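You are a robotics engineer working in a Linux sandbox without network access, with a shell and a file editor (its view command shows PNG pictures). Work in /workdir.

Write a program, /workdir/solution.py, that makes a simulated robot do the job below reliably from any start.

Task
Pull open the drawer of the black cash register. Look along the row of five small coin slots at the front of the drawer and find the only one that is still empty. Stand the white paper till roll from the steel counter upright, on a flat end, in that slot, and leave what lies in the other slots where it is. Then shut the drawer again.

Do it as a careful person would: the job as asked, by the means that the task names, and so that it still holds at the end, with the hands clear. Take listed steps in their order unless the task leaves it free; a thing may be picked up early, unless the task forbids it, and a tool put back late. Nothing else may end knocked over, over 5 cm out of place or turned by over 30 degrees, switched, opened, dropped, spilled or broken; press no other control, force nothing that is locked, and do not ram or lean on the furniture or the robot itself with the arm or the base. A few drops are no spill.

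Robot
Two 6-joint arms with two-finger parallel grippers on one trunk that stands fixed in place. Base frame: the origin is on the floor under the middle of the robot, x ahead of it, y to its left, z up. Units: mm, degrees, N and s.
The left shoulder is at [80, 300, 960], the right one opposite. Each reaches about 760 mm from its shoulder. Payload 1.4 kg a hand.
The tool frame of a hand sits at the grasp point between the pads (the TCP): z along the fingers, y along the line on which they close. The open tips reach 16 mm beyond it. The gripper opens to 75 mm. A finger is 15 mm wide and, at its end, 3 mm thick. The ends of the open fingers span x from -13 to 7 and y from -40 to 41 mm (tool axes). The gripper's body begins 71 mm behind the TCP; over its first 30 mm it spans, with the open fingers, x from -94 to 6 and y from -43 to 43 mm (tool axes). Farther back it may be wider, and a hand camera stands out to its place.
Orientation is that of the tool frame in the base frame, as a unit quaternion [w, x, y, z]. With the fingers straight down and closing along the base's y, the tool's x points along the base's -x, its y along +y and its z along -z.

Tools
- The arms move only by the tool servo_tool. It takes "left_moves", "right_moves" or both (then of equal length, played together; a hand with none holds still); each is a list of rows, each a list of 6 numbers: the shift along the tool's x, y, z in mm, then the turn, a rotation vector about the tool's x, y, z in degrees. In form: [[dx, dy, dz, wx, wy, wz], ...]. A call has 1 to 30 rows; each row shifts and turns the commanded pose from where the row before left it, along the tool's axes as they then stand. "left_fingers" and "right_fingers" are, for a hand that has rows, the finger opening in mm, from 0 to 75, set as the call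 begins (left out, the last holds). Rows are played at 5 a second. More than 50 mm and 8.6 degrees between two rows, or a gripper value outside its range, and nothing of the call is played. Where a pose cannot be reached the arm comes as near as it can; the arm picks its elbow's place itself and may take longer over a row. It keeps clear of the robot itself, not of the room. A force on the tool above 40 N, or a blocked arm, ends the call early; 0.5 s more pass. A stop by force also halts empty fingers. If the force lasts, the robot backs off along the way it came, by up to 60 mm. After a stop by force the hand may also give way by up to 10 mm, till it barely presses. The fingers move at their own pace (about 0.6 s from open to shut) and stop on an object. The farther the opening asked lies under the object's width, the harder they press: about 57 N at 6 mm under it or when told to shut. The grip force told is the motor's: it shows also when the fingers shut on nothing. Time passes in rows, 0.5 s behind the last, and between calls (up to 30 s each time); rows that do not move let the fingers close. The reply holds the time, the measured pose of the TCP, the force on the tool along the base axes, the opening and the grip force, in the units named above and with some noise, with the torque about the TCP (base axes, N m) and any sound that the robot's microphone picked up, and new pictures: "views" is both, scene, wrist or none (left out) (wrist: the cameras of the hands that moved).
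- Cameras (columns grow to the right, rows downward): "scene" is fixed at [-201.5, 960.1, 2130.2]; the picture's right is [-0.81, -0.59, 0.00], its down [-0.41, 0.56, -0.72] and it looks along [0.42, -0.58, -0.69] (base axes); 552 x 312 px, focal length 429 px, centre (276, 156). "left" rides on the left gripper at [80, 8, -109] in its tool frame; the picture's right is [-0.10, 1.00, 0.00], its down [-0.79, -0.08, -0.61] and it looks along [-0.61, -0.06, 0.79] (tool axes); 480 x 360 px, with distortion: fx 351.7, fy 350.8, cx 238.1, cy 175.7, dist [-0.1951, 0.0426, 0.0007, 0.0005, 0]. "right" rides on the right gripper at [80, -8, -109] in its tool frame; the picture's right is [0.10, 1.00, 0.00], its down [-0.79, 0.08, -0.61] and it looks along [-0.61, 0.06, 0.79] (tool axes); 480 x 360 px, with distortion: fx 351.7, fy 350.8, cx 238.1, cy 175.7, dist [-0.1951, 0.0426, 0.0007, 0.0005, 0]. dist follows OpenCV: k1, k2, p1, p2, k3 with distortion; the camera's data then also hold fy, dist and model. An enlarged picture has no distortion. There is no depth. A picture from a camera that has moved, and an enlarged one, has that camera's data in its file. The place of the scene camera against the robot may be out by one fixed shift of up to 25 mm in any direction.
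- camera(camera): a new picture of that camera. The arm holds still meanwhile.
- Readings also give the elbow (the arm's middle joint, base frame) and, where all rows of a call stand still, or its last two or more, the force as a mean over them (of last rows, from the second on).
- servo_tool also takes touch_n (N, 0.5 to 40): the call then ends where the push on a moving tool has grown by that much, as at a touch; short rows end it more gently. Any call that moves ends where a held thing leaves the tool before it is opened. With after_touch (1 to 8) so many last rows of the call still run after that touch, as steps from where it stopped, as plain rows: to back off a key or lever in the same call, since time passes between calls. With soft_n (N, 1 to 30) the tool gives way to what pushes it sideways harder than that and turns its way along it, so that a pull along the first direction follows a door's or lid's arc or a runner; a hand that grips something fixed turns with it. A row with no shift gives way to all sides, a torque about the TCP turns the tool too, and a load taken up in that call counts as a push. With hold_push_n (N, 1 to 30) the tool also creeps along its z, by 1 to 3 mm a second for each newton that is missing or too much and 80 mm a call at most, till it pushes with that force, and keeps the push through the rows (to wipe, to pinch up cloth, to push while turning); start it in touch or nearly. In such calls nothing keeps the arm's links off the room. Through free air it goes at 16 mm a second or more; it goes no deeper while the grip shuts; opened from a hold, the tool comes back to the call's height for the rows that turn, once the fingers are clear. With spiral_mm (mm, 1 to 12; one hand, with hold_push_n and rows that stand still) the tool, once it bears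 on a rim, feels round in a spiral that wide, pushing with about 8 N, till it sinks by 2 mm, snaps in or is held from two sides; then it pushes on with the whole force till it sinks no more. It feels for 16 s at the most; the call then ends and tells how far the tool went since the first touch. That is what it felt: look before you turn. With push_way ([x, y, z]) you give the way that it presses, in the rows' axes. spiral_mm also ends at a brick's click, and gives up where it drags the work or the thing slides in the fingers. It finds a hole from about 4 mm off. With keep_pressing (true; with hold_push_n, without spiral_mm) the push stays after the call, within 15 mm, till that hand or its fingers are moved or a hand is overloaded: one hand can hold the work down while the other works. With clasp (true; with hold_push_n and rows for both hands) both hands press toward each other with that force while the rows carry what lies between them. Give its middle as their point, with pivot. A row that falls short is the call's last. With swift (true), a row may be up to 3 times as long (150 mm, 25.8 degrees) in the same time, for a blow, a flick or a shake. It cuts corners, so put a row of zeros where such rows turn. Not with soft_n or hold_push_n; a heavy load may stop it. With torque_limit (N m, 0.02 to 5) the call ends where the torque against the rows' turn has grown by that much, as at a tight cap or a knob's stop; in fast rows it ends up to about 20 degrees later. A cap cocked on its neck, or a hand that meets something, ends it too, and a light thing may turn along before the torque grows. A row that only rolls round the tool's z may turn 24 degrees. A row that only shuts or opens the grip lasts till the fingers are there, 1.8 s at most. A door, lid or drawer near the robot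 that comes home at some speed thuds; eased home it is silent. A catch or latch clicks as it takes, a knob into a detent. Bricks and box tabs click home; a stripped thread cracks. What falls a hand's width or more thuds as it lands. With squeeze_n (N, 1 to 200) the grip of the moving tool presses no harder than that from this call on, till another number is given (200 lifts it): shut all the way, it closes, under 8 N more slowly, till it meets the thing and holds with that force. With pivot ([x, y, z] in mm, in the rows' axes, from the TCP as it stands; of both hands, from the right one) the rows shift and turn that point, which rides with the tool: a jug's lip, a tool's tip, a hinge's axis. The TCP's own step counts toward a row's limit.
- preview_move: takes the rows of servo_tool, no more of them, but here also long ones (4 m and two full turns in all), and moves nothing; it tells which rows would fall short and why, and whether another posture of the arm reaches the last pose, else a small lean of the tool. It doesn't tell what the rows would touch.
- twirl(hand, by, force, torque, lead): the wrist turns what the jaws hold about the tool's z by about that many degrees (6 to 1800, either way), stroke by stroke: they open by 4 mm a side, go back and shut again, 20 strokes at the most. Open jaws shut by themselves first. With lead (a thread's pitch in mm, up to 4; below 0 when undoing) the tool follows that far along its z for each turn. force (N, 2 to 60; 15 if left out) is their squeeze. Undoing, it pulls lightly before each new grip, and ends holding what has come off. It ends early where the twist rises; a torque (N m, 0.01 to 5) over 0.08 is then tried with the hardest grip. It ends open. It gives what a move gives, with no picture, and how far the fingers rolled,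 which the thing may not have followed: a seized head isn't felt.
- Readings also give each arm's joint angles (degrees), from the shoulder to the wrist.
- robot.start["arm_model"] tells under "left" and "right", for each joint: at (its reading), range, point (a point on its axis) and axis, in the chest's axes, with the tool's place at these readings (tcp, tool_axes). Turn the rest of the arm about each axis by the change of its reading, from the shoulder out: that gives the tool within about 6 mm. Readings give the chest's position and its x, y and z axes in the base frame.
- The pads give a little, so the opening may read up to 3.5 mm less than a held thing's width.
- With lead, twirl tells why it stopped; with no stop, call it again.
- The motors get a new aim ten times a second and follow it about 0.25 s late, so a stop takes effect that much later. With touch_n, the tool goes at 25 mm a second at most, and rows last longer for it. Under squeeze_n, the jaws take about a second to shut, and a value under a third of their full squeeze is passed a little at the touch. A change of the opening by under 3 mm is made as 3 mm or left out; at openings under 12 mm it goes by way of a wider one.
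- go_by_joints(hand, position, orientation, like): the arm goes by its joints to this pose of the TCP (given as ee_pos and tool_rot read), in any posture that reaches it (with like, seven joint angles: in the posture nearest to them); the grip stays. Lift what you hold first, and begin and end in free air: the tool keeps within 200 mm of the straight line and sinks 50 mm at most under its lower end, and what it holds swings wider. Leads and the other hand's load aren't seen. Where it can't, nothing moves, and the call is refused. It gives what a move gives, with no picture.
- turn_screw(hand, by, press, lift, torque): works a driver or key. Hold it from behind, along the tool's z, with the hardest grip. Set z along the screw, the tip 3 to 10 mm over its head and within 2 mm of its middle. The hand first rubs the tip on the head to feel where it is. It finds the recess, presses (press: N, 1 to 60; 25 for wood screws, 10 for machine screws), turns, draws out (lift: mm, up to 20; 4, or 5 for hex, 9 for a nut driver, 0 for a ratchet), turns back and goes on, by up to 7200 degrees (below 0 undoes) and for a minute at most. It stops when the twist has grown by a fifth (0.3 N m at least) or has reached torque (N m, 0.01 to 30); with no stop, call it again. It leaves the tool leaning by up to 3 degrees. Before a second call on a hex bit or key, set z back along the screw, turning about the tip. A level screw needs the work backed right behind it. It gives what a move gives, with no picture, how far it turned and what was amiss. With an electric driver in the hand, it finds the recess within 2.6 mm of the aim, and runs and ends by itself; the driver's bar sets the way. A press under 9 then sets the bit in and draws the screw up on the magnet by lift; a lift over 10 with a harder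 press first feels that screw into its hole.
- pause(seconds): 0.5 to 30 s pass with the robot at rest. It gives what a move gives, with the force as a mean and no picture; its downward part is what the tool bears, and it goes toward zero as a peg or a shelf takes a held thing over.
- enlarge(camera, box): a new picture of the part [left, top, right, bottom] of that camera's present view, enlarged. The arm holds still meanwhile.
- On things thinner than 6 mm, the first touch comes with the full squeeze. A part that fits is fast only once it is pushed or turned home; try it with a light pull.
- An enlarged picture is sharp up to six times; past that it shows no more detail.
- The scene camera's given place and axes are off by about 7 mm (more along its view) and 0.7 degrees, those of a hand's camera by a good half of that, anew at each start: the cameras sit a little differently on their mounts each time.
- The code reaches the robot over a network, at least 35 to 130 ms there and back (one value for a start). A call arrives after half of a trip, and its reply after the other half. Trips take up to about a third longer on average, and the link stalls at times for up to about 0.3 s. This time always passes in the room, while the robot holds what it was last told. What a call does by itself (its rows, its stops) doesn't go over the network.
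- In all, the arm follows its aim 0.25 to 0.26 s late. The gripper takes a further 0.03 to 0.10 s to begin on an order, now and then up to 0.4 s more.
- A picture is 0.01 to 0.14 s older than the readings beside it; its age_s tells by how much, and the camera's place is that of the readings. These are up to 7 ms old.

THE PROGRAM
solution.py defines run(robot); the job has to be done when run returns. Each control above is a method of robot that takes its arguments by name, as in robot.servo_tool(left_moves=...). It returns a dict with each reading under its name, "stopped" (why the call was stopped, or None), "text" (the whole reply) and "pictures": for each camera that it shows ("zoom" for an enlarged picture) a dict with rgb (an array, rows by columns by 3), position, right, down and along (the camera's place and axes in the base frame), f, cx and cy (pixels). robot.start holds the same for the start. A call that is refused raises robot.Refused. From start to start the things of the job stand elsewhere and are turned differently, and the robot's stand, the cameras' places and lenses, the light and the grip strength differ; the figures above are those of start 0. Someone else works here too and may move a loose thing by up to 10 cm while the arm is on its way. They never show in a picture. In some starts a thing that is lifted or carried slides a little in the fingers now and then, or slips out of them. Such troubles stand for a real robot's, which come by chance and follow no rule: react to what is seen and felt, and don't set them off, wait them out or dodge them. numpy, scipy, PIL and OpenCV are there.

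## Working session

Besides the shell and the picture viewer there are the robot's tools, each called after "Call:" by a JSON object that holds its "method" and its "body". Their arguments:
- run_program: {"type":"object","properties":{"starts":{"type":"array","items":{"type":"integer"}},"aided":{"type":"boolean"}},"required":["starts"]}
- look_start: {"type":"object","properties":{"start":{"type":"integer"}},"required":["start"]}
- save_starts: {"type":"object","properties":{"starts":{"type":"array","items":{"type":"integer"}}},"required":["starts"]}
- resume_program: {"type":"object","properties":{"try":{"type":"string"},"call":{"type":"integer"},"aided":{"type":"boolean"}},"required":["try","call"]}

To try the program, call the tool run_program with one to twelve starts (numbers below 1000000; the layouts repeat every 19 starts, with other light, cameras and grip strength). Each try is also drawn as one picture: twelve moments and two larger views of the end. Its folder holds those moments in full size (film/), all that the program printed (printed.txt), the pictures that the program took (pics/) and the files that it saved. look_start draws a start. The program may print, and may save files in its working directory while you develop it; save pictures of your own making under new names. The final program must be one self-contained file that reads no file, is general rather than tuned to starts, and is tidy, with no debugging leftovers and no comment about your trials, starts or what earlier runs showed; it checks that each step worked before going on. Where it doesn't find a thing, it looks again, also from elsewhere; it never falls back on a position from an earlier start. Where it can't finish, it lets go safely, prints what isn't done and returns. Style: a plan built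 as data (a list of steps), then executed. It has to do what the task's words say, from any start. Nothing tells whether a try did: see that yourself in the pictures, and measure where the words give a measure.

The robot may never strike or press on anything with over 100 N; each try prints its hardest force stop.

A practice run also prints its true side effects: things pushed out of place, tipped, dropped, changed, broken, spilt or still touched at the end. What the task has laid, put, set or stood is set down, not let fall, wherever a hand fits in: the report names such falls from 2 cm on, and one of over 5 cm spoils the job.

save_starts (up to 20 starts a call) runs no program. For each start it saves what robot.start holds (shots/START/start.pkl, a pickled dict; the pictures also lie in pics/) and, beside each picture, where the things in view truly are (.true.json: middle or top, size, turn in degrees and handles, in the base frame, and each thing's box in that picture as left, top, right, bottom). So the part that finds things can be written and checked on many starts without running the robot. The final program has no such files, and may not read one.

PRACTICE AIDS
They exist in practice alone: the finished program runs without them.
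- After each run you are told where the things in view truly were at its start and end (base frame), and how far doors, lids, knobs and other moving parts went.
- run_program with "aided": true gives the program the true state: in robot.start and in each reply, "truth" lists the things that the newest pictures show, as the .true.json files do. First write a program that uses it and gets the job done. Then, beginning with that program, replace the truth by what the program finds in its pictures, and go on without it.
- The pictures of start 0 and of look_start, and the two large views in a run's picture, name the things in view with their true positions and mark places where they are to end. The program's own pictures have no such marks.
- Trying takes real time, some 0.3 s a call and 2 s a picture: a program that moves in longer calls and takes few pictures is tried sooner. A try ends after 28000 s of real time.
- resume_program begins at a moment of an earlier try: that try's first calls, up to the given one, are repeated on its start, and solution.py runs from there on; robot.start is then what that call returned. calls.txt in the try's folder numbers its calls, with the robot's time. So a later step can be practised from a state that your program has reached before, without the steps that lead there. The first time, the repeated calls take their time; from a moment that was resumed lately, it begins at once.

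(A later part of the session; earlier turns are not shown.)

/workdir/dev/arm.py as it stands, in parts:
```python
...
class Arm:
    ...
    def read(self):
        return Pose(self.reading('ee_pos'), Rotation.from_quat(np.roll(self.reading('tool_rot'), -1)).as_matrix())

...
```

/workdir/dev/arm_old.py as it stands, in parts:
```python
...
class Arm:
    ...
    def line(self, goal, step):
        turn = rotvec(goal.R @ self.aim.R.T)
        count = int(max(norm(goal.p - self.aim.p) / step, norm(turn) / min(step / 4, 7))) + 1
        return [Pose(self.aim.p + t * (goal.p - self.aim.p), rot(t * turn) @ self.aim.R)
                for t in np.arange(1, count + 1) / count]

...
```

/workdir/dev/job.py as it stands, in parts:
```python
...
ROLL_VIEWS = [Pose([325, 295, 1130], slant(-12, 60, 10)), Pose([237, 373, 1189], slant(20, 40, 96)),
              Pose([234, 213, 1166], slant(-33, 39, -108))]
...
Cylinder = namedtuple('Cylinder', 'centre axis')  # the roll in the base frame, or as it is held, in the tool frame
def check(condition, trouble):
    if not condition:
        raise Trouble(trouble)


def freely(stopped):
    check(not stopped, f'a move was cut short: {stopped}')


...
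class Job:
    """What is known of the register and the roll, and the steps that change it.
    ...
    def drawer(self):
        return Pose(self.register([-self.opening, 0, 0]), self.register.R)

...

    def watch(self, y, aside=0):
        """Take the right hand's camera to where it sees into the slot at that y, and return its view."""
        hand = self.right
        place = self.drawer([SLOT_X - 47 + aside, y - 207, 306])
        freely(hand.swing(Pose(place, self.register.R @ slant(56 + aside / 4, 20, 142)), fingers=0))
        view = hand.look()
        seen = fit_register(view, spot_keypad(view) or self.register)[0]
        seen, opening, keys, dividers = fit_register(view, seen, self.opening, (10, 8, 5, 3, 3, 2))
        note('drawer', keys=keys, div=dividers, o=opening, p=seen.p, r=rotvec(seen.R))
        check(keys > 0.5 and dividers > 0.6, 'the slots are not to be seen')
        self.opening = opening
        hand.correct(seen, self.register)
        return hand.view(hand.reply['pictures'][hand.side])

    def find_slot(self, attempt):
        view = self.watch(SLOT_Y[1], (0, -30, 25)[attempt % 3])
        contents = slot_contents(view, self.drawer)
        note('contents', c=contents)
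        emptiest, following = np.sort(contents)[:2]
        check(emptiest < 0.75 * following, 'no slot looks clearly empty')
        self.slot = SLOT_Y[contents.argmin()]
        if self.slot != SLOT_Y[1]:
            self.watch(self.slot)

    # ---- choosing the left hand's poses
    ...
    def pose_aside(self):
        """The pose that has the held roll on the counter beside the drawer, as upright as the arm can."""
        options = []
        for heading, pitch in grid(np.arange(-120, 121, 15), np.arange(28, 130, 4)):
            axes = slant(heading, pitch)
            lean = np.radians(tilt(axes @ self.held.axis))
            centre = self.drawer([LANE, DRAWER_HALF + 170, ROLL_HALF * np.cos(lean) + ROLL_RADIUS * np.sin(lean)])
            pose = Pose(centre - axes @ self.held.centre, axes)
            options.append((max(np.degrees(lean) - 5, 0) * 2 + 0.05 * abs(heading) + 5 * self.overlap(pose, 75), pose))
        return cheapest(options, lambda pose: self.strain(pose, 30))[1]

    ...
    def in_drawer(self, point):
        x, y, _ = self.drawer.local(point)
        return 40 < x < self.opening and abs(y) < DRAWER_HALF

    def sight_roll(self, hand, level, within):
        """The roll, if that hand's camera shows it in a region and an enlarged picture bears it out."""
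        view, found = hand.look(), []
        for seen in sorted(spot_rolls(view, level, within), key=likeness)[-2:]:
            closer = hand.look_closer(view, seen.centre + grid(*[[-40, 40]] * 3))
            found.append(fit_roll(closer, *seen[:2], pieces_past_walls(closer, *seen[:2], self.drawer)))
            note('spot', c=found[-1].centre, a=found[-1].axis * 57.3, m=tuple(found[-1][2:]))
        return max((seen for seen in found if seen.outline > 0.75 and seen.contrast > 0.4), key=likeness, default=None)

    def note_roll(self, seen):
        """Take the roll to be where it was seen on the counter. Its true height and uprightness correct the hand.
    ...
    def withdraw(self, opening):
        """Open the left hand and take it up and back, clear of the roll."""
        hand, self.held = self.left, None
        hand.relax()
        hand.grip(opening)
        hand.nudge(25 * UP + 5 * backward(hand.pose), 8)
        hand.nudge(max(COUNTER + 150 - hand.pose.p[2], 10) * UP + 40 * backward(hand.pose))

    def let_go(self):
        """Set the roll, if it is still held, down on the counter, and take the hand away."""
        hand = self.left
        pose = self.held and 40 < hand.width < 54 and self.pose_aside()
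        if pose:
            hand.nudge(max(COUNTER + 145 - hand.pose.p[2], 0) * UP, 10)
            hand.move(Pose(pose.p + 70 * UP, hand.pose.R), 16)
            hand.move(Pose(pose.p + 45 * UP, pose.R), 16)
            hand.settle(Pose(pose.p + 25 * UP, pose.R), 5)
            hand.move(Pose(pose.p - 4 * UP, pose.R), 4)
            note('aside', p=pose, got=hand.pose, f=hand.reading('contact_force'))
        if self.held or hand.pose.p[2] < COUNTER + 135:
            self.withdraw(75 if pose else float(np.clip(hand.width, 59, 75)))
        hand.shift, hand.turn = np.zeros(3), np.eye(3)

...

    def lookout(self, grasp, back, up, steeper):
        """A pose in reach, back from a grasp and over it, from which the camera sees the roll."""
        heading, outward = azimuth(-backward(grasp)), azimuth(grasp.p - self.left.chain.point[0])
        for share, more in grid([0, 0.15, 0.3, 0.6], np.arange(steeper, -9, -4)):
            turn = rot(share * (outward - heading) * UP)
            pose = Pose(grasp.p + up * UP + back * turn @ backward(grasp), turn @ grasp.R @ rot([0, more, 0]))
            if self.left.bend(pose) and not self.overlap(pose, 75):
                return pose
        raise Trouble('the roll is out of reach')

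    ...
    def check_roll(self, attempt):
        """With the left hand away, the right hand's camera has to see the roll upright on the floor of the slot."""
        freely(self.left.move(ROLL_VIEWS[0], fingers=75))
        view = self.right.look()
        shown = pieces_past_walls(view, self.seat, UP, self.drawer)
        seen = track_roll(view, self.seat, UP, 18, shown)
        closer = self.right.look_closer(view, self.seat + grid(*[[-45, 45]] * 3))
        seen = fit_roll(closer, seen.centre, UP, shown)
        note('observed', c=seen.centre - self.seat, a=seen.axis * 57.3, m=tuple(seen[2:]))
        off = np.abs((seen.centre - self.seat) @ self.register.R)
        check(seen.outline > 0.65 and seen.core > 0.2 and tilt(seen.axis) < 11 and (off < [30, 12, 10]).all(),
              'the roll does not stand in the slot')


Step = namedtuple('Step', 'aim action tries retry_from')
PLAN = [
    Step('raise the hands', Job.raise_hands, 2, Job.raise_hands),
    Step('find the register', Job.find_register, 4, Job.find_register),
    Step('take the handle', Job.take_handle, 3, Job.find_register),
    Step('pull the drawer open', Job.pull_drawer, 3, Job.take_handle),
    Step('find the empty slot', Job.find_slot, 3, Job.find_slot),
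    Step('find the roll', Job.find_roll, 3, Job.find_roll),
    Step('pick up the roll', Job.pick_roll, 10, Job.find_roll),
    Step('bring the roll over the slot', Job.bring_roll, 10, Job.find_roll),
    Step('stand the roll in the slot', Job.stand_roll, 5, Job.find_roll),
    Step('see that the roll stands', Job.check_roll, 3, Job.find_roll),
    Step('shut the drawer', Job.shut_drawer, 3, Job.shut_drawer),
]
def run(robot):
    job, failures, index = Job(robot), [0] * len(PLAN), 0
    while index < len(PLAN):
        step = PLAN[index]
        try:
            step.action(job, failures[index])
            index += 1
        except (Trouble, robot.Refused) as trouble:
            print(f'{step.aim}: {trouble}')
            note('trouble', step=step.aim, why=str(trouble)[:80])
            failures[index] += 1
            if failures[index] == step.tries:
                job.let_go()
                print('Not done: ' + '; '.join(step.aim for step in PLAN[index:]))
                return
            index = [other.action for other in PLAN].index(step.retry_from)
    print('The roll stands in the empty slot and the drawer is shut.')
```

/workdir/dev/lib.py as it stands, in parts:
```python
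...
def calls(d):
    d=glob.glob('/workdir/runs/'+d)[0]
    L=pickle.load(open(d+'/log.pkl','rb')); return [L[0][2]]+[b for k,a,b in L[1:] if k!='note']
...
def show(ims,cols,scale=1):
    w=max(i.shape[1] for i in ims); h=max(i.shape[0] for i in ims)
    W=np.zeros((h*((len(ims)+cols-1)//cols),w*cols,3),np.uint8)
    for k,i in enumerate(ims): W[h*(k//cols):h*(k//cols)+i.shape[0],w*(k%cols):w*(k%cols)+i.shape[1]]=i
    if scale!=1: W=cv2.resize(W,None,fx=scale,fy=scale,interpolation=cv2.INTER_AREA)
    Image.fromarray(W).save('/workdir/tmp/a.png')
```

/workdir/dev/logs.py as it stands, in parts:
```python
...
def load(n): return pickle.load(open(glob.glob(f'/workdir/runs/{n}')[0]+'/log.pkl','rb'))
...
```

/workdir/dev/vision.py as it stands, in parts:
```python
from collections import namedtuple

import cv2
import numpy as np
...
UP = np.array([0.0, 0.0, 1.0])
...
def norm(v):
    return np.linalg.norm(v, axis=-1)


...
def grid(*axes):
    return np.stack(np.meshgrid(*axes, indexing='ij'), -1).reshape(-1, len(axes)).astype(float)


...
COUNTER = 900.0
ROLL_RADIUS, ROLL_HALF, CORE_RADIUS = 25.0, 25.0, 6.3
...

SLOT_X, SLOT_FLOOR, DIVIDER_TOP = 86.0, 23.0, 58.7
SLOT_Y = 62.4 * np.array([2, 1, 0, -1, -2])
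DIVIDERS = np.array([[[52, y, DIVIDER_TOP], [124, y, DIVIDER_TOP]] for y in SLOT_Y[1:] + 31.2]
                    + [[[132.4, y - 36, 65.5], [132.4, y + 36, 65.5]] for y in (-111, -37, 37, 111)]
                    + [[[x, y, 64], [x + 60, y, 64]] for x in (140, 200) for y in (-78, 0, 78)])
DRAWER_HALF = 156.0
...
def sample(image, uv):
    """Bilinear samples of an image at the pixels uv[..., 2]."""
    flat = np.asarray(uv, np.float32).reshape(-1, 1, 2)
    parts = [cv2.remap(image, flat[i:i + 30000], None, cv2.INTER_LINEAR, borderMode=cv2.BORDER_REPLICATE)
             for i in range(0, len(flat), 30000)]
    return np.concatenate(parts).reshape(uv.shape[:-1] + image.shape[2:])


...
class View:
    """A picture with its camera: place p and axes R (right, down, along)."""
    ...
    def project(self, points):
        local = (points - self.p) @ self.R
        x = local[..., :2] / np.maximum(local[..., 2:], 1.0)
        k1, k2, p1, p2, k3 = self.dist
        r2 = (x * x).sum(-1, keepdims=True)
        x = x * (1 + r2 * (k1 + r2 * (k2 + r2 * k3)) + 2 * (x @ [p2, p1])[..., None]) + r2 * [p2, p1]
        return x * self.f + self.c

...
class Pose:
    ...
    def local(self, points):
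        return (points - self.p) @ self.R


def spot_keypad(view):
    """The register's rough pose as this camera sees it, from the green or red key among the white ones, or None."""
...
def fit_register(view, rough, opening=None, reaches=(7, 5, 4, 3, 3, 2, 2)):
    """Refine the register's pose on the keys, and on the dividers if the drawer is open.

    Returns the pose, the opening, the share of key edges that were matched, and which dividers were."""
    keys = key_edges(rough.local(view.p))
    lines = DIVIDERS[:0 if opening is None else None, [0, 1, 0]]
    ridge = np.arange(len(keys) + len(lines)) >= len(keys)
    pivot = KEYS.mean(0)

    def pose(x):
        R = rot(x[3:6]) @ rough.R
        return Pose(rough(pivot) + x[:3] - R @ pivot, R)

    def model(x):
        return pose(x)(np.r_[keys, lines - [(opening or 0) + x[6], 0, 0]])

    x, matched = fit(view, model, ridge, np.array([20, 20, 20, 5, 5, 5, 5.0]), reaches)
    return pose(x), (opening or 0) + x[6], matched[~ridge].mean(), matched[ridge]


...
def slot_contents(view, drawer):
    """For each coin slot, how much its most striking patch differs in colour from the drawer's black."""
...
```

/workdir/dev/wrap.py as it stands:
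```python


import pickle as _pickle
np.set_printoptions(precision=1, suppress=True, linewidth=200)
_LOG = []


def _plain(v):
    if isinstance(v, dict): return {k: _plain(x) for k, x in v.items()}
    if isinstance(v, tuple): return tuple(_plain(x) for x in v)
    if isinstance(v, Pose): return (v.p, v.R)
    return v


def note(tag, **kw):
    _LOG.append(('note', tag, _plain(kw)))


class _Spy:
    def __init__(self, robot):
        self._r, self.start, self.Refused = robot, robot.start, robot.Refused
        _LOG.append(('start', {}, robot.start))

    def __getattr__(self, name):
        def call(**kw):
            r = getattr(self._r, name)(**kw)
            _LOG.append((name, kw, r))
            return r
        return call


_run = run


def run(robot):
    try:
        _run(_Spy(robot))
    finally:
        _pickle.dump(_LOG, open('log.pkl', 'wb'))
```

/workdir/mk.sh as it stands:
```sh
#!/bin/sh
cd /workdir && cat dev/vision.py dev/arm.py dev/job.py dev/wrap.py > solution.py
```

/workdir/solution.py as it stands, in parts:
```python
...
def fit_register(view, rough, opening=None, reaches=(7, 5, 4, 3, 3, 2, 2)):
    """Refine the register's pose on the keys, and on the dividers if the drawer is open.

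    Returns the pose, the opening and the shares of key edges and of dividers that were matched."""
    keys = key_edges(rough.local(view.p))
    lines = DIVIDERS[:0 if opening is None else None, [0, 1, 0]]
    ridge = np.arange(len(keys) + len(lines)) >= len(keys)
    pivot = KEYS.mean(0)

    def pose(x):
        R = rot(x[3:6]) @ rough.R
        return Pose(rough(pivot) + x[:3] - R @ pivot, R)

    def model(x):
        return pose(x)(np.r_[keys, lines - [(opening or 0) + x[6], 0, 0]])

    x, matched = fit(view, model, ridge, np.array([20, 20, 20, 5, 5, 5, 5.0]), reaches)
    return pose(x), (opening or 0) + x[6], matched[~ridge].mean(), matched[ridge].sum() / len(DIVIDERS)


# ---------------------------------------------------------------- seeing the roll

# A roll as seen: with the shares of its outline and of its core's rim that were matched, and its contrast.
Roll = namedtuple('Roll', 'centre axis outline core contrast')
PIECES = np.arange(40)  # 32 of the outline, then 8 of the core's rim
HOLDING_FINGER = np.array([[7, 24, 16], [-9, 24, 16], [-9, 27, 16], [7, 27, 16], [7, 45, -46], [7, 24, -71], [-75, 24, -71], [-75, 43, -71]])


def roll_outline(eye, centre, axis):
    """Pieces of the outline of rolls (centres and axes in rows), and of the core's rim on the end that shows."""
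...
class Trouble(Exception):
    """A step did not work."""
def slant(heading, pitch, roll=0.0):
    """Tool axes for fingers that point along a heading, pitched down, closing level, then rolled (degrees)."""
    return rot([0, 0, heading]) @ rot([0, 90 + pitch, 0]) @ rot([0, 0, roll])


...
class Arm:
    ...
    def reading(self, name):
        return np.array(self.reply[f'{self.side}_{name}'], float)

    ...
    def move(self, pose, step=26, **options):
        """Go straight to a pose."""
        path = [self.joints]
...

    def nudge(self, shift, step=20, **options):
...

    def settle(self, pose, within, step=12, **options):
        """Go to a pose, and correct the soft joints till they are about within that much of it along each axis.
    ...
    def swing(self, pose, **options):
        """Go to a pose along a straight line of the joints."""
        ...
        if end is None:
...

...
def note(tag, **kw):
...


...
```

```bash
cd /workdir && cat dev/dv2.py; echo ------; cat dev/lib.py; echo ------; cat dev/plan5.py; echo -----; cat dev/sum.py; echo ----; cat dev/drop1.py
```

```text
exec(open('/workdir/dev/lib.py').read())
def ridge(view, register):
    openings = np.arange(130, 305)
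    wall = register(grid(132.4 - openings, np.arange(-150, 151, 5), [65.5])).reshape(len(openings), -1, 3)
    light = sample(view.white, view.project(wall))
    r = np.median(light[4:-4] - np.maximum(light[:-8], light[8:]), 1)
    return openings[4:-4], r
def go(d,pick):
    C=calls(d); ns=[n for n,c in enumerate(C) if 'right' in c.get('pictures',{}) and n and c['right_opening']<5 and c['left_ee_pos'][2]>1100]
    n=ns[pick]; v=View(C[n]['pictures']['right']); T=[t for t in C[n]['truth'] if 'drawer' in t['name']][0]['now']
    seen=fit_register(v,spot_keypad(v))[0]; o,r=ridge(v,seen); k=r.argmax(); r2=np.where(abs(o-o[k])>12,r,-9)
    print(d,n,T,o[k],'%.0f'%r[k],'next',o[r2.argmax()],'%.0f'%r2.max(),end=' ;; ' if pick==0 and d[-1] in '02468' else '\n')
for s in range(12): go(f'034_start{s}',0)
for s in (100,101,102,103,104,105,106,107,108,109): go(f'021_start{s}',0)
go('035_start5',1); go('035_start5',-1); go('035_start9',1); go('035_start7',1); go('035_start11',1)
------
import sys,glob,pickle,time
sys.path.insert(0,'/workdir/dev')
exec(open('/workdir/dev/vision.py').read()+open('/workdir/dev/arm.py').read())
from PIL import Image
np.set_printoptions(precision=1,suppress=True,linewidth=200)
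def calls(d):
    d=glob.glob('/workdir/runs/'+d)[0]
    L=pickle.load(open(d+'/log.pkl','rb')); return [L[0][2]]+[b for k,a,b in L[1:] if k!='note']
def draw(v,pieces,matched,k=2,gamma=0.7):
    im=cv2.resize((255*(v.rgb/255)**gamma).astype(np.uint8),None,fx=k,fy=k,interpolation=cv2.INTER_CUBIC)
    for (a,b,_),m in zip(v.project(pieces),matched):
        if np.abs([a,b]).max()<3000: cv2.line(im,tuple(((a+.5)*k*16-8).astype(int)),tuple(((b+.5)*k*16-8).astype(int)),(0,160,255) if m else (255,0,0),1,cv2.LINE_AA,4)
    return im
def show(ims,cols,scale=1):
    w=max(i.shape[1] for i in ims); h=max(i.shape[0] for i in ims)
    W=np.zeros((h*((len(ims)+cols-1)//cols),w*cols,3),np.uint8)
    for k,i in enumerate(ims): W[h*(k//cols):h*(k//cols)+i.shape[0],w*(k%cols):w*(k%cols)+i.shape[1]]=i
    if scale!=1: W=cv2.resize(W,None,fx=scale,fy=scale,interpolation=cv2.INTER_AREA)
    Image.fromarray(W).save('/workdir/tmp/a.png')
------
import sys,pickle,time
exec(open('/workdir/dev/vision.py').read()+open('/workdir/dev/arm.py').read()+open('/workdir/dev/job.py').read())
class R: start=pickle.load(open('/workdir/shots/0/start.pkl','rb'))
job=Job(R); ch=job.left.chain
for reg in ([656,-150],[706,-100],[756,-50],[756,-100]):
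  job.register=Pose([*reg,900],np.eye(3)); job.opening=288; job.slot=SLOT_Y[1]
  for h in (0,):
    g=slant(h,36); job.held=Cylinder(np.zeros(3),rot([0,0,h])[:,0]@g); p=job.pose_aside()
    q0=ch.inverse(Pose(p.p+70*UP,slant(0,50)),ch.at); q1=ch.inverse(Pose(p.p+30*UP,p.R),q0) if q0 is not None else None
    if q1 is None: print(reg,h,'none',q0 is None); continue
    P=np.array([ch.forward(q).p for q in np.linspace(q0,q1,21)])-p.p
    print(reg,h,'h%d lean %d'%(azimuth(-backward(p)),tilt(p.R@job.held.axis)),q0.astype(int),q1.astype(int),P.min(0).astype(int),P.max(0).astype(int),max(job.overlap(Pose(ch.forward(q).p-25*UP,ch.forward(q).R),50) for q in np.linspace(q0,q1,21)))
-----
exec(open('/workdir/dev/lib.py').read())
for d in sorted(glob.glob('/workdir/runs/'+sys.argv[1])):
    L=pickle.load(open(d+'/log.pkl','rb')); o=[]; n=0; last=None
    for k,a,b in L:
        if k=='note':
            if a=='touch': o.append(f"T{b['p'][0]:.0f},{b['p'][2]:.0f}")
            if a=='grip': o.append(f"G{b['w']:.0f},{b['p'][2]:.0f}")
            if a=='contents': c=np.sort(b['c']); o.append(f"C{c[0]:.0f}/{c[1]:.0f}")
            if a=='grasp': o.append(f"p{b['pitch']:.0f},h{b.get('head',0):.0f},z{b['rel'][2]:.0f}")
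            if a=='observed' and 'd' in b: o.append("o(%.0f,%.0f,%.0f|%.0f)"%(*b['d'],np.hypot(*b['a'][:2])))
            if a=='observed' and 'd' not in b: o.append("F(%.0f,%.0f,%.0f|%.2f,%.2f)"%(*b['c'],*b['m'][:2]))
            if a=='lean' and b['lean']: o.append('L%.0f'%b['lean'])
            if a=='aside': o.append('ASIDE')
            if a=='down' and b['up']<20: o.append('D%.0f>%.0f,f%.0f'%(b['up'],b['h'][2],b['f'][2]))
            if a=='release' and truth: o.append('R%.0f,%d'%(truth['centre'][2]-948,truth['tilt']))
            if a=='shut': o.append(f"S{b['f']}{'c' if b['click'] else '-'}{b['p'][0]:.0f}")
            if a=='trouble': o.append(f"\n   !![{n}] {b['step']}: {b['why']}\n  ")
        elif k!='start':
            n+=1; truth=next((t for t in b.get('truth') or [] if 'roll' in t['name']),None)
            if b.get('stopped') and 'left the tool' not in b['stopped'] and 'as much as was asked' not in b['stopped']: o.append(f"\n   stop[{n}] {b['stopped'][:90]}\n  ")
            for l in b.get('text','').split('\n'):
                if 'heard' in l and 'click' not in l: o.append(f'[{n}]{l[:40]}')
    print(d[18:],' '.join(o))
----

_X = {551: 0, 611: 1, 518: 2, 666: 3, 642: 4, 526: 5, 601: 6, 622: 7, 572: 8, 616: 9, 556: 10, 554: 11, 467: 12, 478: 13, 569: 14, 631: 15, 640: 16, 605: 18}
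_Y = [201, 178, 165, 152, 140, 122, 106, 93, 80, 62, 170, 130]
def _drop(self, attempt):
    if not getattr(self, 'dropped', 0):
        k = _X[int([t for t in self.robot.start['truth'] if 'roll' in t['name']][0]['centre'][0])]
        y = _Y[k % 12]; x = np.interp(y, [62, 201], [88, 150])
        for place in ([LANE, DRAWER_HALF + 75, ROLL_HALF + 35], [LANE - 15, DRAWER_HALF + 45, 124]):
            self.carry(holding(self.held, self.drawer(place), SLOT_HEADING, 0), 20)
        self.carry(holding(self.held, self.drawer([x, y, 124]), SLOT_HEADING, 0), 20, 4)
        self.dropped = 1
        self.left.grip(60); self.left.grip(0); self.right.look()
        t = [t for t in self.right.reply['truth'] if 'roll' in t['name']]
        raise Trouble(f'dropped on purpose at {x:.0f} {y} -> {t and (self.drawer.local(np.array(t[0]["centre"])), t[0]["tilt"])}')
PLAN = PLAN[:7] + [Step('drop', _drop, 5, Job.find_roll)] + PLAN[7:]
```

```bash
cd /workdir && python3 - <<'E'
import json,glob,numpy as np
for s in range(19):
    T={}
    for f in glob.glob(f'shots/{s}/pics/*.true.json'):
        d=json.load(open(f)); d=d if isinstance(d,list) else d.get('things',d)
        for t in d: T[t['name']]=t
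    if s==0: print([ (k,list(v)) for k,v in T.items()][:30])
    print(s,[(k[:14],[int(x) for x in (v.get('centre') or v.get('top') or [0,0,0])]) for k,v in T.items() if 'key' not in k][:9])
E
```

```text
[('cash register cash drawer', ['name', 'centre', 'handles', 'moves', 'axis', 'now', 'shut_open']), ('till roll', ['name', 'centre', 'size', 'yaw', 'tilt', 'foot_top_z'])]
0 [('cash register ', [875, -50, 936]), ('till roll', [551, 361, 925])]
1 [('cash register ', [825, -100, 936]), ('till roll', [611, 147, 925])]
2 [('cash register ', [875, -100, 936]), ('till roll', [518, 290, 925])]
3 [('cash register ', [875, -150, 936]), ('till roll', [666, 126, 925])]
4 [('cash register ', [925, -50, 936]), ('till roll', [642, 190, 925])]
5 [('cash register ', [825, -100, 936]), ('till roll', [526, 261, 925])]
6 [('cash register ', [875, -100, 936]), ('till roll', [601, 195, 925])]
7 [('cash register ', [875, -100, 936]), ('till roll', [622, 305, 925])]
8 [('cash register ', [875, -150, 936]), ('till roll', [572, 174, 925])]
9 [('cash register ', [875, -100, 936]), ('till roll', [616, 215, 925])]
10 [('cash register ', [825, -50, 936]), ('till roll', [556, 355, 925])]
11 [('cash register ', [875, -100, 936]), ('till roll', [554, 225, 925])]
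12 [('cash register ', [825, -50, 936]), ('till roll', [467, 249, 925])]
13 [('cash register ', [825, -150, 936]), ('till roll', [478, 211, 925])]
14 [('cash register ', [875, -100, 936]), ('till roll', [569, 320, 925])]
15 [('cash register ', [875, -100, 936]), ('till roll', [631, 282, 925])]
16 [('cash register ', [875, -100, 936]), ('till roll', [640, 258, 925])]
17 [('cash register ', [925, -100, 936]), ('till roll', [569, 252, 925])]
18 [('cash register ', [875, -100, 936]), ('till roll', [605, 196, 925])]
```

```bash
cd /workdir && python3 - <<'E'
exec(open('/workdir/dev/lib.py').read())
ims=[]
for s in (0,3,4,10,12,13,16,17,5):
    S=pickle.load(open(f'shots/{s}/start.pkl','rb')); v=View(S['pictures']['scene'])
    import json
    T=json.load(open(glob.glob(f'shots/{s}/pics/*scene.true.json')[0])); T=T if isinstance(T,list) else T.get('things')
    c=np.array([t for t in T if 'drawer' in t['name']][0]['centre'],float)
    im=v.rgb.astype(np.uint8).copy()
    p=np.array([c[0]-169-288+165,c[1]+326,900])
    uv=v.project(p); cv2.circle(im,tuple(uv.astype(int)),5,(255,0,0),1)
    ims.append(im[40:260,130:460])
show(ims,3,1.3)
E
```

```text
(no output)
```

View /workdir/tmp/a.png

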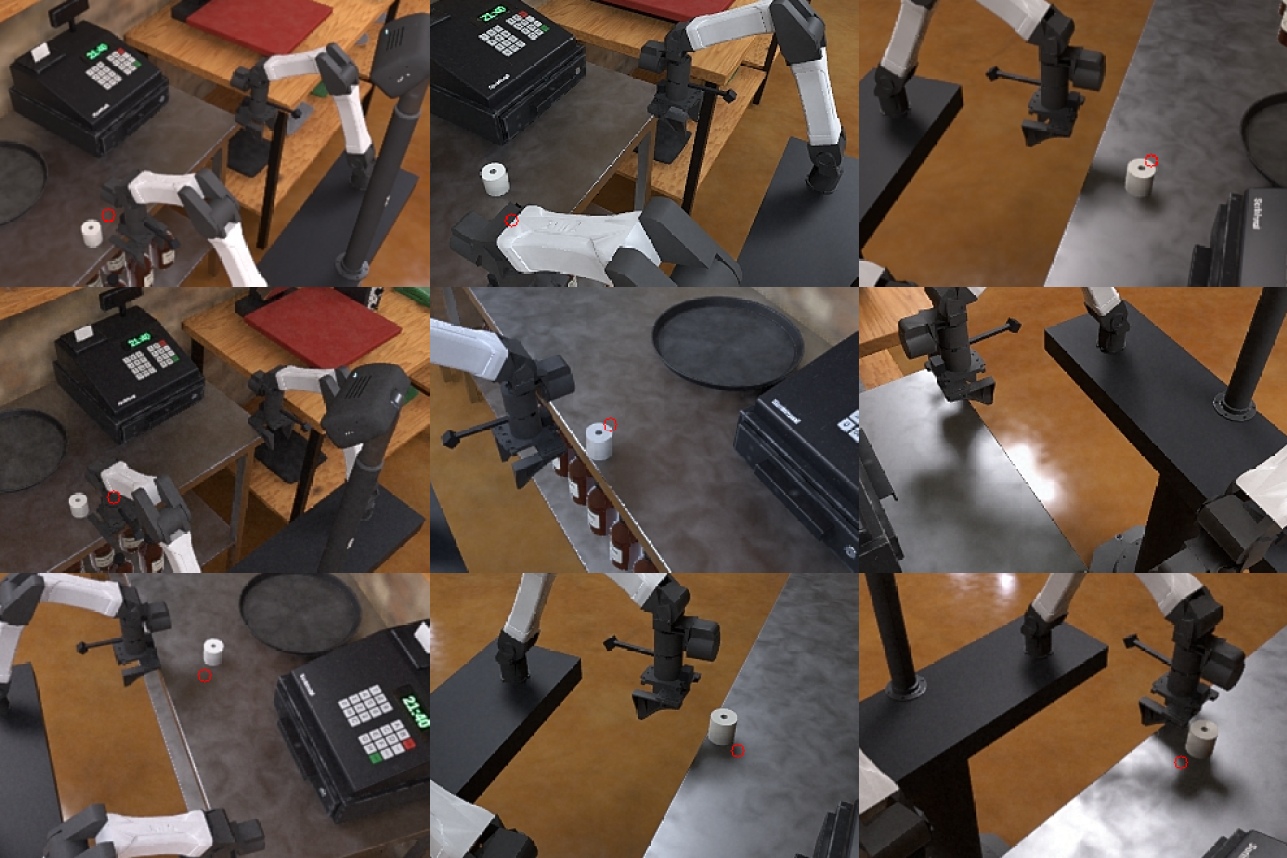

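```bash
cd /workdir && cp dev/job.py dev/job_035.py && python3 - <<'E'
import re
v=open('dev/vision.py').read()
def rep(s,a,b):
    assert s.count(a)==1,(s.count(a),a)
    return s.replace(a,b)
v=rep(v,"    Returns the pose, the opening, the share of key edges that were matched, and which dividers were.\"\"\"",
 "    Returns the pose, the opening, and the shares of key edges and of dividers that were matched.\"\"\"")
v=rep(v,"matched[~ridge].mean(), matched[ridge]\n","""matched[~ridge].mean(), matched[ridge].sum() / len(DIVIDERS)


def spot_opening(view, register):
    \"\"\"How far the drawer is out, from the bright top of the wall behind the coin slots: the hindmost such line.\"\"\"
    openings = np.arange(130, 305)
    wall = register(grid(SLOT_BACK - openings, np.arange(-150, 151, 5), [65.5])).reshape(len(openings), -1, 3)
    light = sample(view.white, view.project(wall))
    ridge = np.median(light[4:-4] - np.maximum(light[:-8], light[8:]), 1)
    first = (ridge >= 0.5 * ridge.max()).argmax()
    return openings[4 + first + ridge[first:first + 8].argmax()]
""")
v=rep(v,"SLOT_X, SLOT_FLOOR, DIVIDER_TOP = 86.0, 23.0, 58.7","SLOT_X, SLOT_BACK, SLOT_FLOOR, DIVIDER_TOP = 86.0, 132.4, 23.0, 58.7")
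v=rep(v,"[[[132.4, y - 36, 65.5], [132.4, y + 36, 65.5]]","[[[SLOT_BACK, y - 36, 65.5], [SLOT_BACK, y + 36, 65.5]]")
open('dev/vision.py','w').write(v)

j=open('dev/job.py').read()
j=rep(j,"fit_register(view, seen, self.opening, (10, 8, 5, 3, 3, 2))","fit_register(view, seen, spot_opening(view, seen), (10, 8, 5, 3, 3, 2))")
j=rep(j,"""        view = self.watch(SLOT_Y[1], (0, -30, 25)[attempt % 3])
        contents = slot_contents(view, self.drawer)
        note('contents', c=contents)
        emptiest, following = np.sort(contents)[:2]
        check(emptiest < 0.75 * following, 'no slot looks clearly empty')
        self.slot = SLOT_Y[contents.argmin()]
        if self.slot != SLOT_Y[1]:
            self.watch(self.slot)
""","""        \"\"\"Find the empty slot, unless it is known already, and leave the right hand's camera watching it.\"\"\"
        aside = (0, -30, 25)[attempt % 3]
        if self.slot is None:
            view = self.watch(SLOT_Y[1], aside)
            contents = slot_contents(view, self.drawer)
            note('contents', c=contents)
            emptiest, following = np.sort(contents)[:2]
            check(emptiest < 0.75 * following, 'no slot looks clearly empty')
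            self.slot = SLOT_Y[contents.argmin()]
        self.watch(self.slot, aside)
""")
j=rep(j,"def watch(self, y, aside=0):","def watch(self, y, aside):")
j=rep(j,"        return max((seen for seen in found if seen.outline > 0.75 and seen.contrast > 0.4), key=likeness, default=None)",
"""        sure = [seen for seen in found if seen.outline > 0.55 and seen.contrast > 0.4 and within(seen.centre)]
        return max(sure, key=likeness, default=None)""")
a=j.index("    def let_go(self):"); b=j.index("    def lookout(")
j=j[:a]+'''    def set_aside(self):
        """Take the held roll to the counter beside the drawer, and lower it till it rests."""
        hand, pose = self.left, self.pose_aside()
        hand.settle(Pose([*hand.pose.p[:2], max(hand.pose.p[2], COUNTER + 145)], hand.pose.R), 10, 10)
        hand.move(Pose([*pose.p[:2], COUNTER + 125], slant(0, 50)), 16)
        if not hand.swing(Pose(pose.p + 30 * UP, pose.R)):
            hand.settle(Pose(pose.p + 25 * UP, pose.R), 5)
        hand.nudge((pose.p[2] - 4 - hand.pose.p[2]) * UP, 4)
        note('aside', p=pose, got=hand.pose, f=hand.reading('contact_force'))

    def let_go(self):
        """Set the roll, if it is still held, down on the counter, and take the left hand up."""
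        hand = self.left
        if self.held and 40 < hand.width < 54:
            self.set_aside()
            self.withdraw(75)
        elif self.held or hand.pose.p[2] < COUNTER + 135:
            self.withdraw(float(np.clip(hand.width, 59, 75)))
        hand.shift, hand.turn = np.zeros(3), np.eye(3)

    def clear_hand(self, attempt):
        self.let_go()
        freely(self.left.swing(ROLL_VIEWS[0], fingers=75))

    def find_roll(self, attempt):
        """Look for the roll on the counter and, as it may have slipped there, in the drawer."""
        hand = self.left
        for place in ROLL_VIEWS:
            if norm(hand.pose.p - place.p) > 20:
                freely(hand.swing(place))
            seen = self.sight_roll(hand, COUNTER + ROLL_HALF, self.on_counter)
            if seen:
                return self.note_roll(seen)
            seen = self.sight_roll(self.right, COUNTER + DIVIDER_TOP, self.in_drawer)
            if seen:
                self.roll = Cylinder(seen.centre, seen.axis * np.copysign(1, seen.axis[2]))
                return
        raise Trouble('the roll is not to be seen')

'''+j[b:]
j=rep(j,"""        x, y, _ = self.drawer.local(point)
        return 40 < x < self.opening and abs(y) < DRAWER_HALF""","""        x, y, z = self.drawer.local(point)
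        return 40 < x < self.opening and abs(y) < DRAWER_HALF and z > SLOT_FLOOR + 12""")
j=rep(j,"""        for heading, pitch in grid(np.arange(-120, 121, 15), np.arange(28, 130, 4)):
            axes = slant(heading, pitch)""","""        for heading, pitch in grid(np.arange(-120, 121, 15), np.arange(28, 130, 4)):
            axes = slant(heading, pitch)""")
j=rep(j,"check(seen.outline > 0.65 and seen.core","check(seen.outline > 0.55 and seen.core")
j=rep(j,"""    Step('find the empty slot', Job.find_slot, 3, Job.find_slot),
    Step('find the roll', Job.find_roll, 3, Job.find_roll),
    Step('pick up the roll', Job.pick_roll, 10, Job.find_roll),
    Step('bring the roll over the slot', Job.bring_roll, 10, Job.find_roll),
    Step('stand the roll in the slot', Job.stand_roll, 5, Job.find_roll),
    Step('see that the roll stands', Job.check_roll, 3, Job.find_roll),
""","""    Step('have the left hand free', Job.clear_hand, 3, Job.clear_hand),
    Step('find the empty slot', Job.find_slot, 4, Job.find_slot),
    Step('find the roll', Job.find_roll, 3, Job.find_roll),
    Step('pick up the roll', Job.pick_roll, 10, Job.clear_hand),
    Step('bring the roll over the slot', Job.bring_roll, 10, Job.clear_hand),
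    Step('stand the roll in the slot', Job.stand_roll, 5, Job.clear_hand),
    Step('see that the roll stands', Job.check_roll, 3, Job.clear_hand),
""")
open('dev/job.py','w').write(j)
d=open('dev/drop1.py').read()
d=rep(d,"PLAN = PLAN[:7] + [Step('drop', _drop, 5, Job.find_roll)] + PLAN[7:]","PLAN = PLAN[:8] + [Step('drop', _drop, 5, Job.clear_hand)] + PLAN[8:]")
open('dev/drop1.py','w').write(d)
E
./mk.sh && python3 -m pyflakes solution.py; python3 - <<'E'
exec(open('/workdir/dev/lib.py').read())
def go(d,pick):
    C=calls(d); ns=[n for n,c in enumerate(C) if 'right' in c.get('pictures',{}) and n and c['right_opening']<5 and c['left_ee_pos'][2]>1100]
    n=ns[pick]; v=View(C[n]['pictures']['right']); T=[t for t in C[n]['truth'] if 'drawer' in t['name']][0]['now']
    seen=fit_register(v,spot_keypad(v))[0]; o=spot_opening(v,seen); r=fit_register(v,seen,o,(10,8,5,3,3,2))
    print(T,o,'%.1f %.2f %.2f'%r[1:],end=' ;; ')
for s in range(12): go(f'034_start{s}',0)
for s in (100,101,102,103,104,105,106,107,108,109): go(f'021_start{s}',0)
go('035_start5',1); go('035_start5',-1); go('035_start9',1); go('035_start7',1); go('035_start11',1)
E
```

```text
286.8 286 286.0 0.92 0.93 ;; 290.4 289 289.5 0.92 0.86 ;; 287.0 285 285.3 0.86 1.00 ;; 290.6 290 290.5 0.92 0.93 ;; 287.8 287 287.2 0.92 0.93 ;; 286.4 286 286.2 0.93 0.93 ;; 289.9 289 289.2 0.92 1.00 ;; 291.3 291 290.8 0.93 1.00 ;; 290.1 290 289.4 0.93 1.00 ;; 285.2 285 285.4 0.92 1.00 ;; 290.3 289 289.3 0.92 0.93 ;; 290.7 290 290.6 0.93 0.93 ;; 287.2 286 286.0 0.92 0.93 ;; 289.5 290 289.0 0.93 0.93 ;; 290.6 291 290.8 0.92 0.93 ;; 290.4 291 290.8 0.93 1.00 ;; 286.5 287 287.0 0.93 1.00 ;; 289.6 290 290.1 0.93 0.93 ;; 290.7 291 290.6 0.93 1.00 ;; 287.4 287 286.8 0.93 0.93 ;; 286.9 287 286.8 0.93 1.00 ;; 287.5 288 288.2 0.93 1.00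 ;; 287.2 287 286.7 0.93 0.93 ;; 170.0 170 169.8 0.93 0.64 ;; 285.6 285 284.9 0.92 0.86 ;; 290.3 290 290.2 0.93 0.93 ;; 290.3 290 290.0 0.93 0.79 ;; 
python3.13: No module named pyflakes
```

```bash
cd /workdir && python3 - <<'E'
def rep(s,a,b):
    assert s.count(a)==1,(s.count(a),a)
    return s.replace(a,b)
j=open('dev/job.py').read()
j=rep(j,"""                job.let_go()
                print(""","""                with suppress(Trouble, robot.Refused):
                    job.let_go()
                print(""")
j=rep(j,"""        hand, pose = self.left, self.pose_aside()
""","""        hand, pose = self.left, self.pose_aside()
        check(pose, 'the counter is out of reach')
""")
open('dev/job.py','w').write(j)
v=open('dev/vision.py').read()
v=rep(v,"from collections import namedtuple\n","from collections import namedtuple\nfrom contextlib import suppress\n")
open('dev/vision.py','w').write(v)
E
./mk.sh && python3 -c "import ast;ast.parse(open('solution.py').read())"
```

```text
(no output)
```

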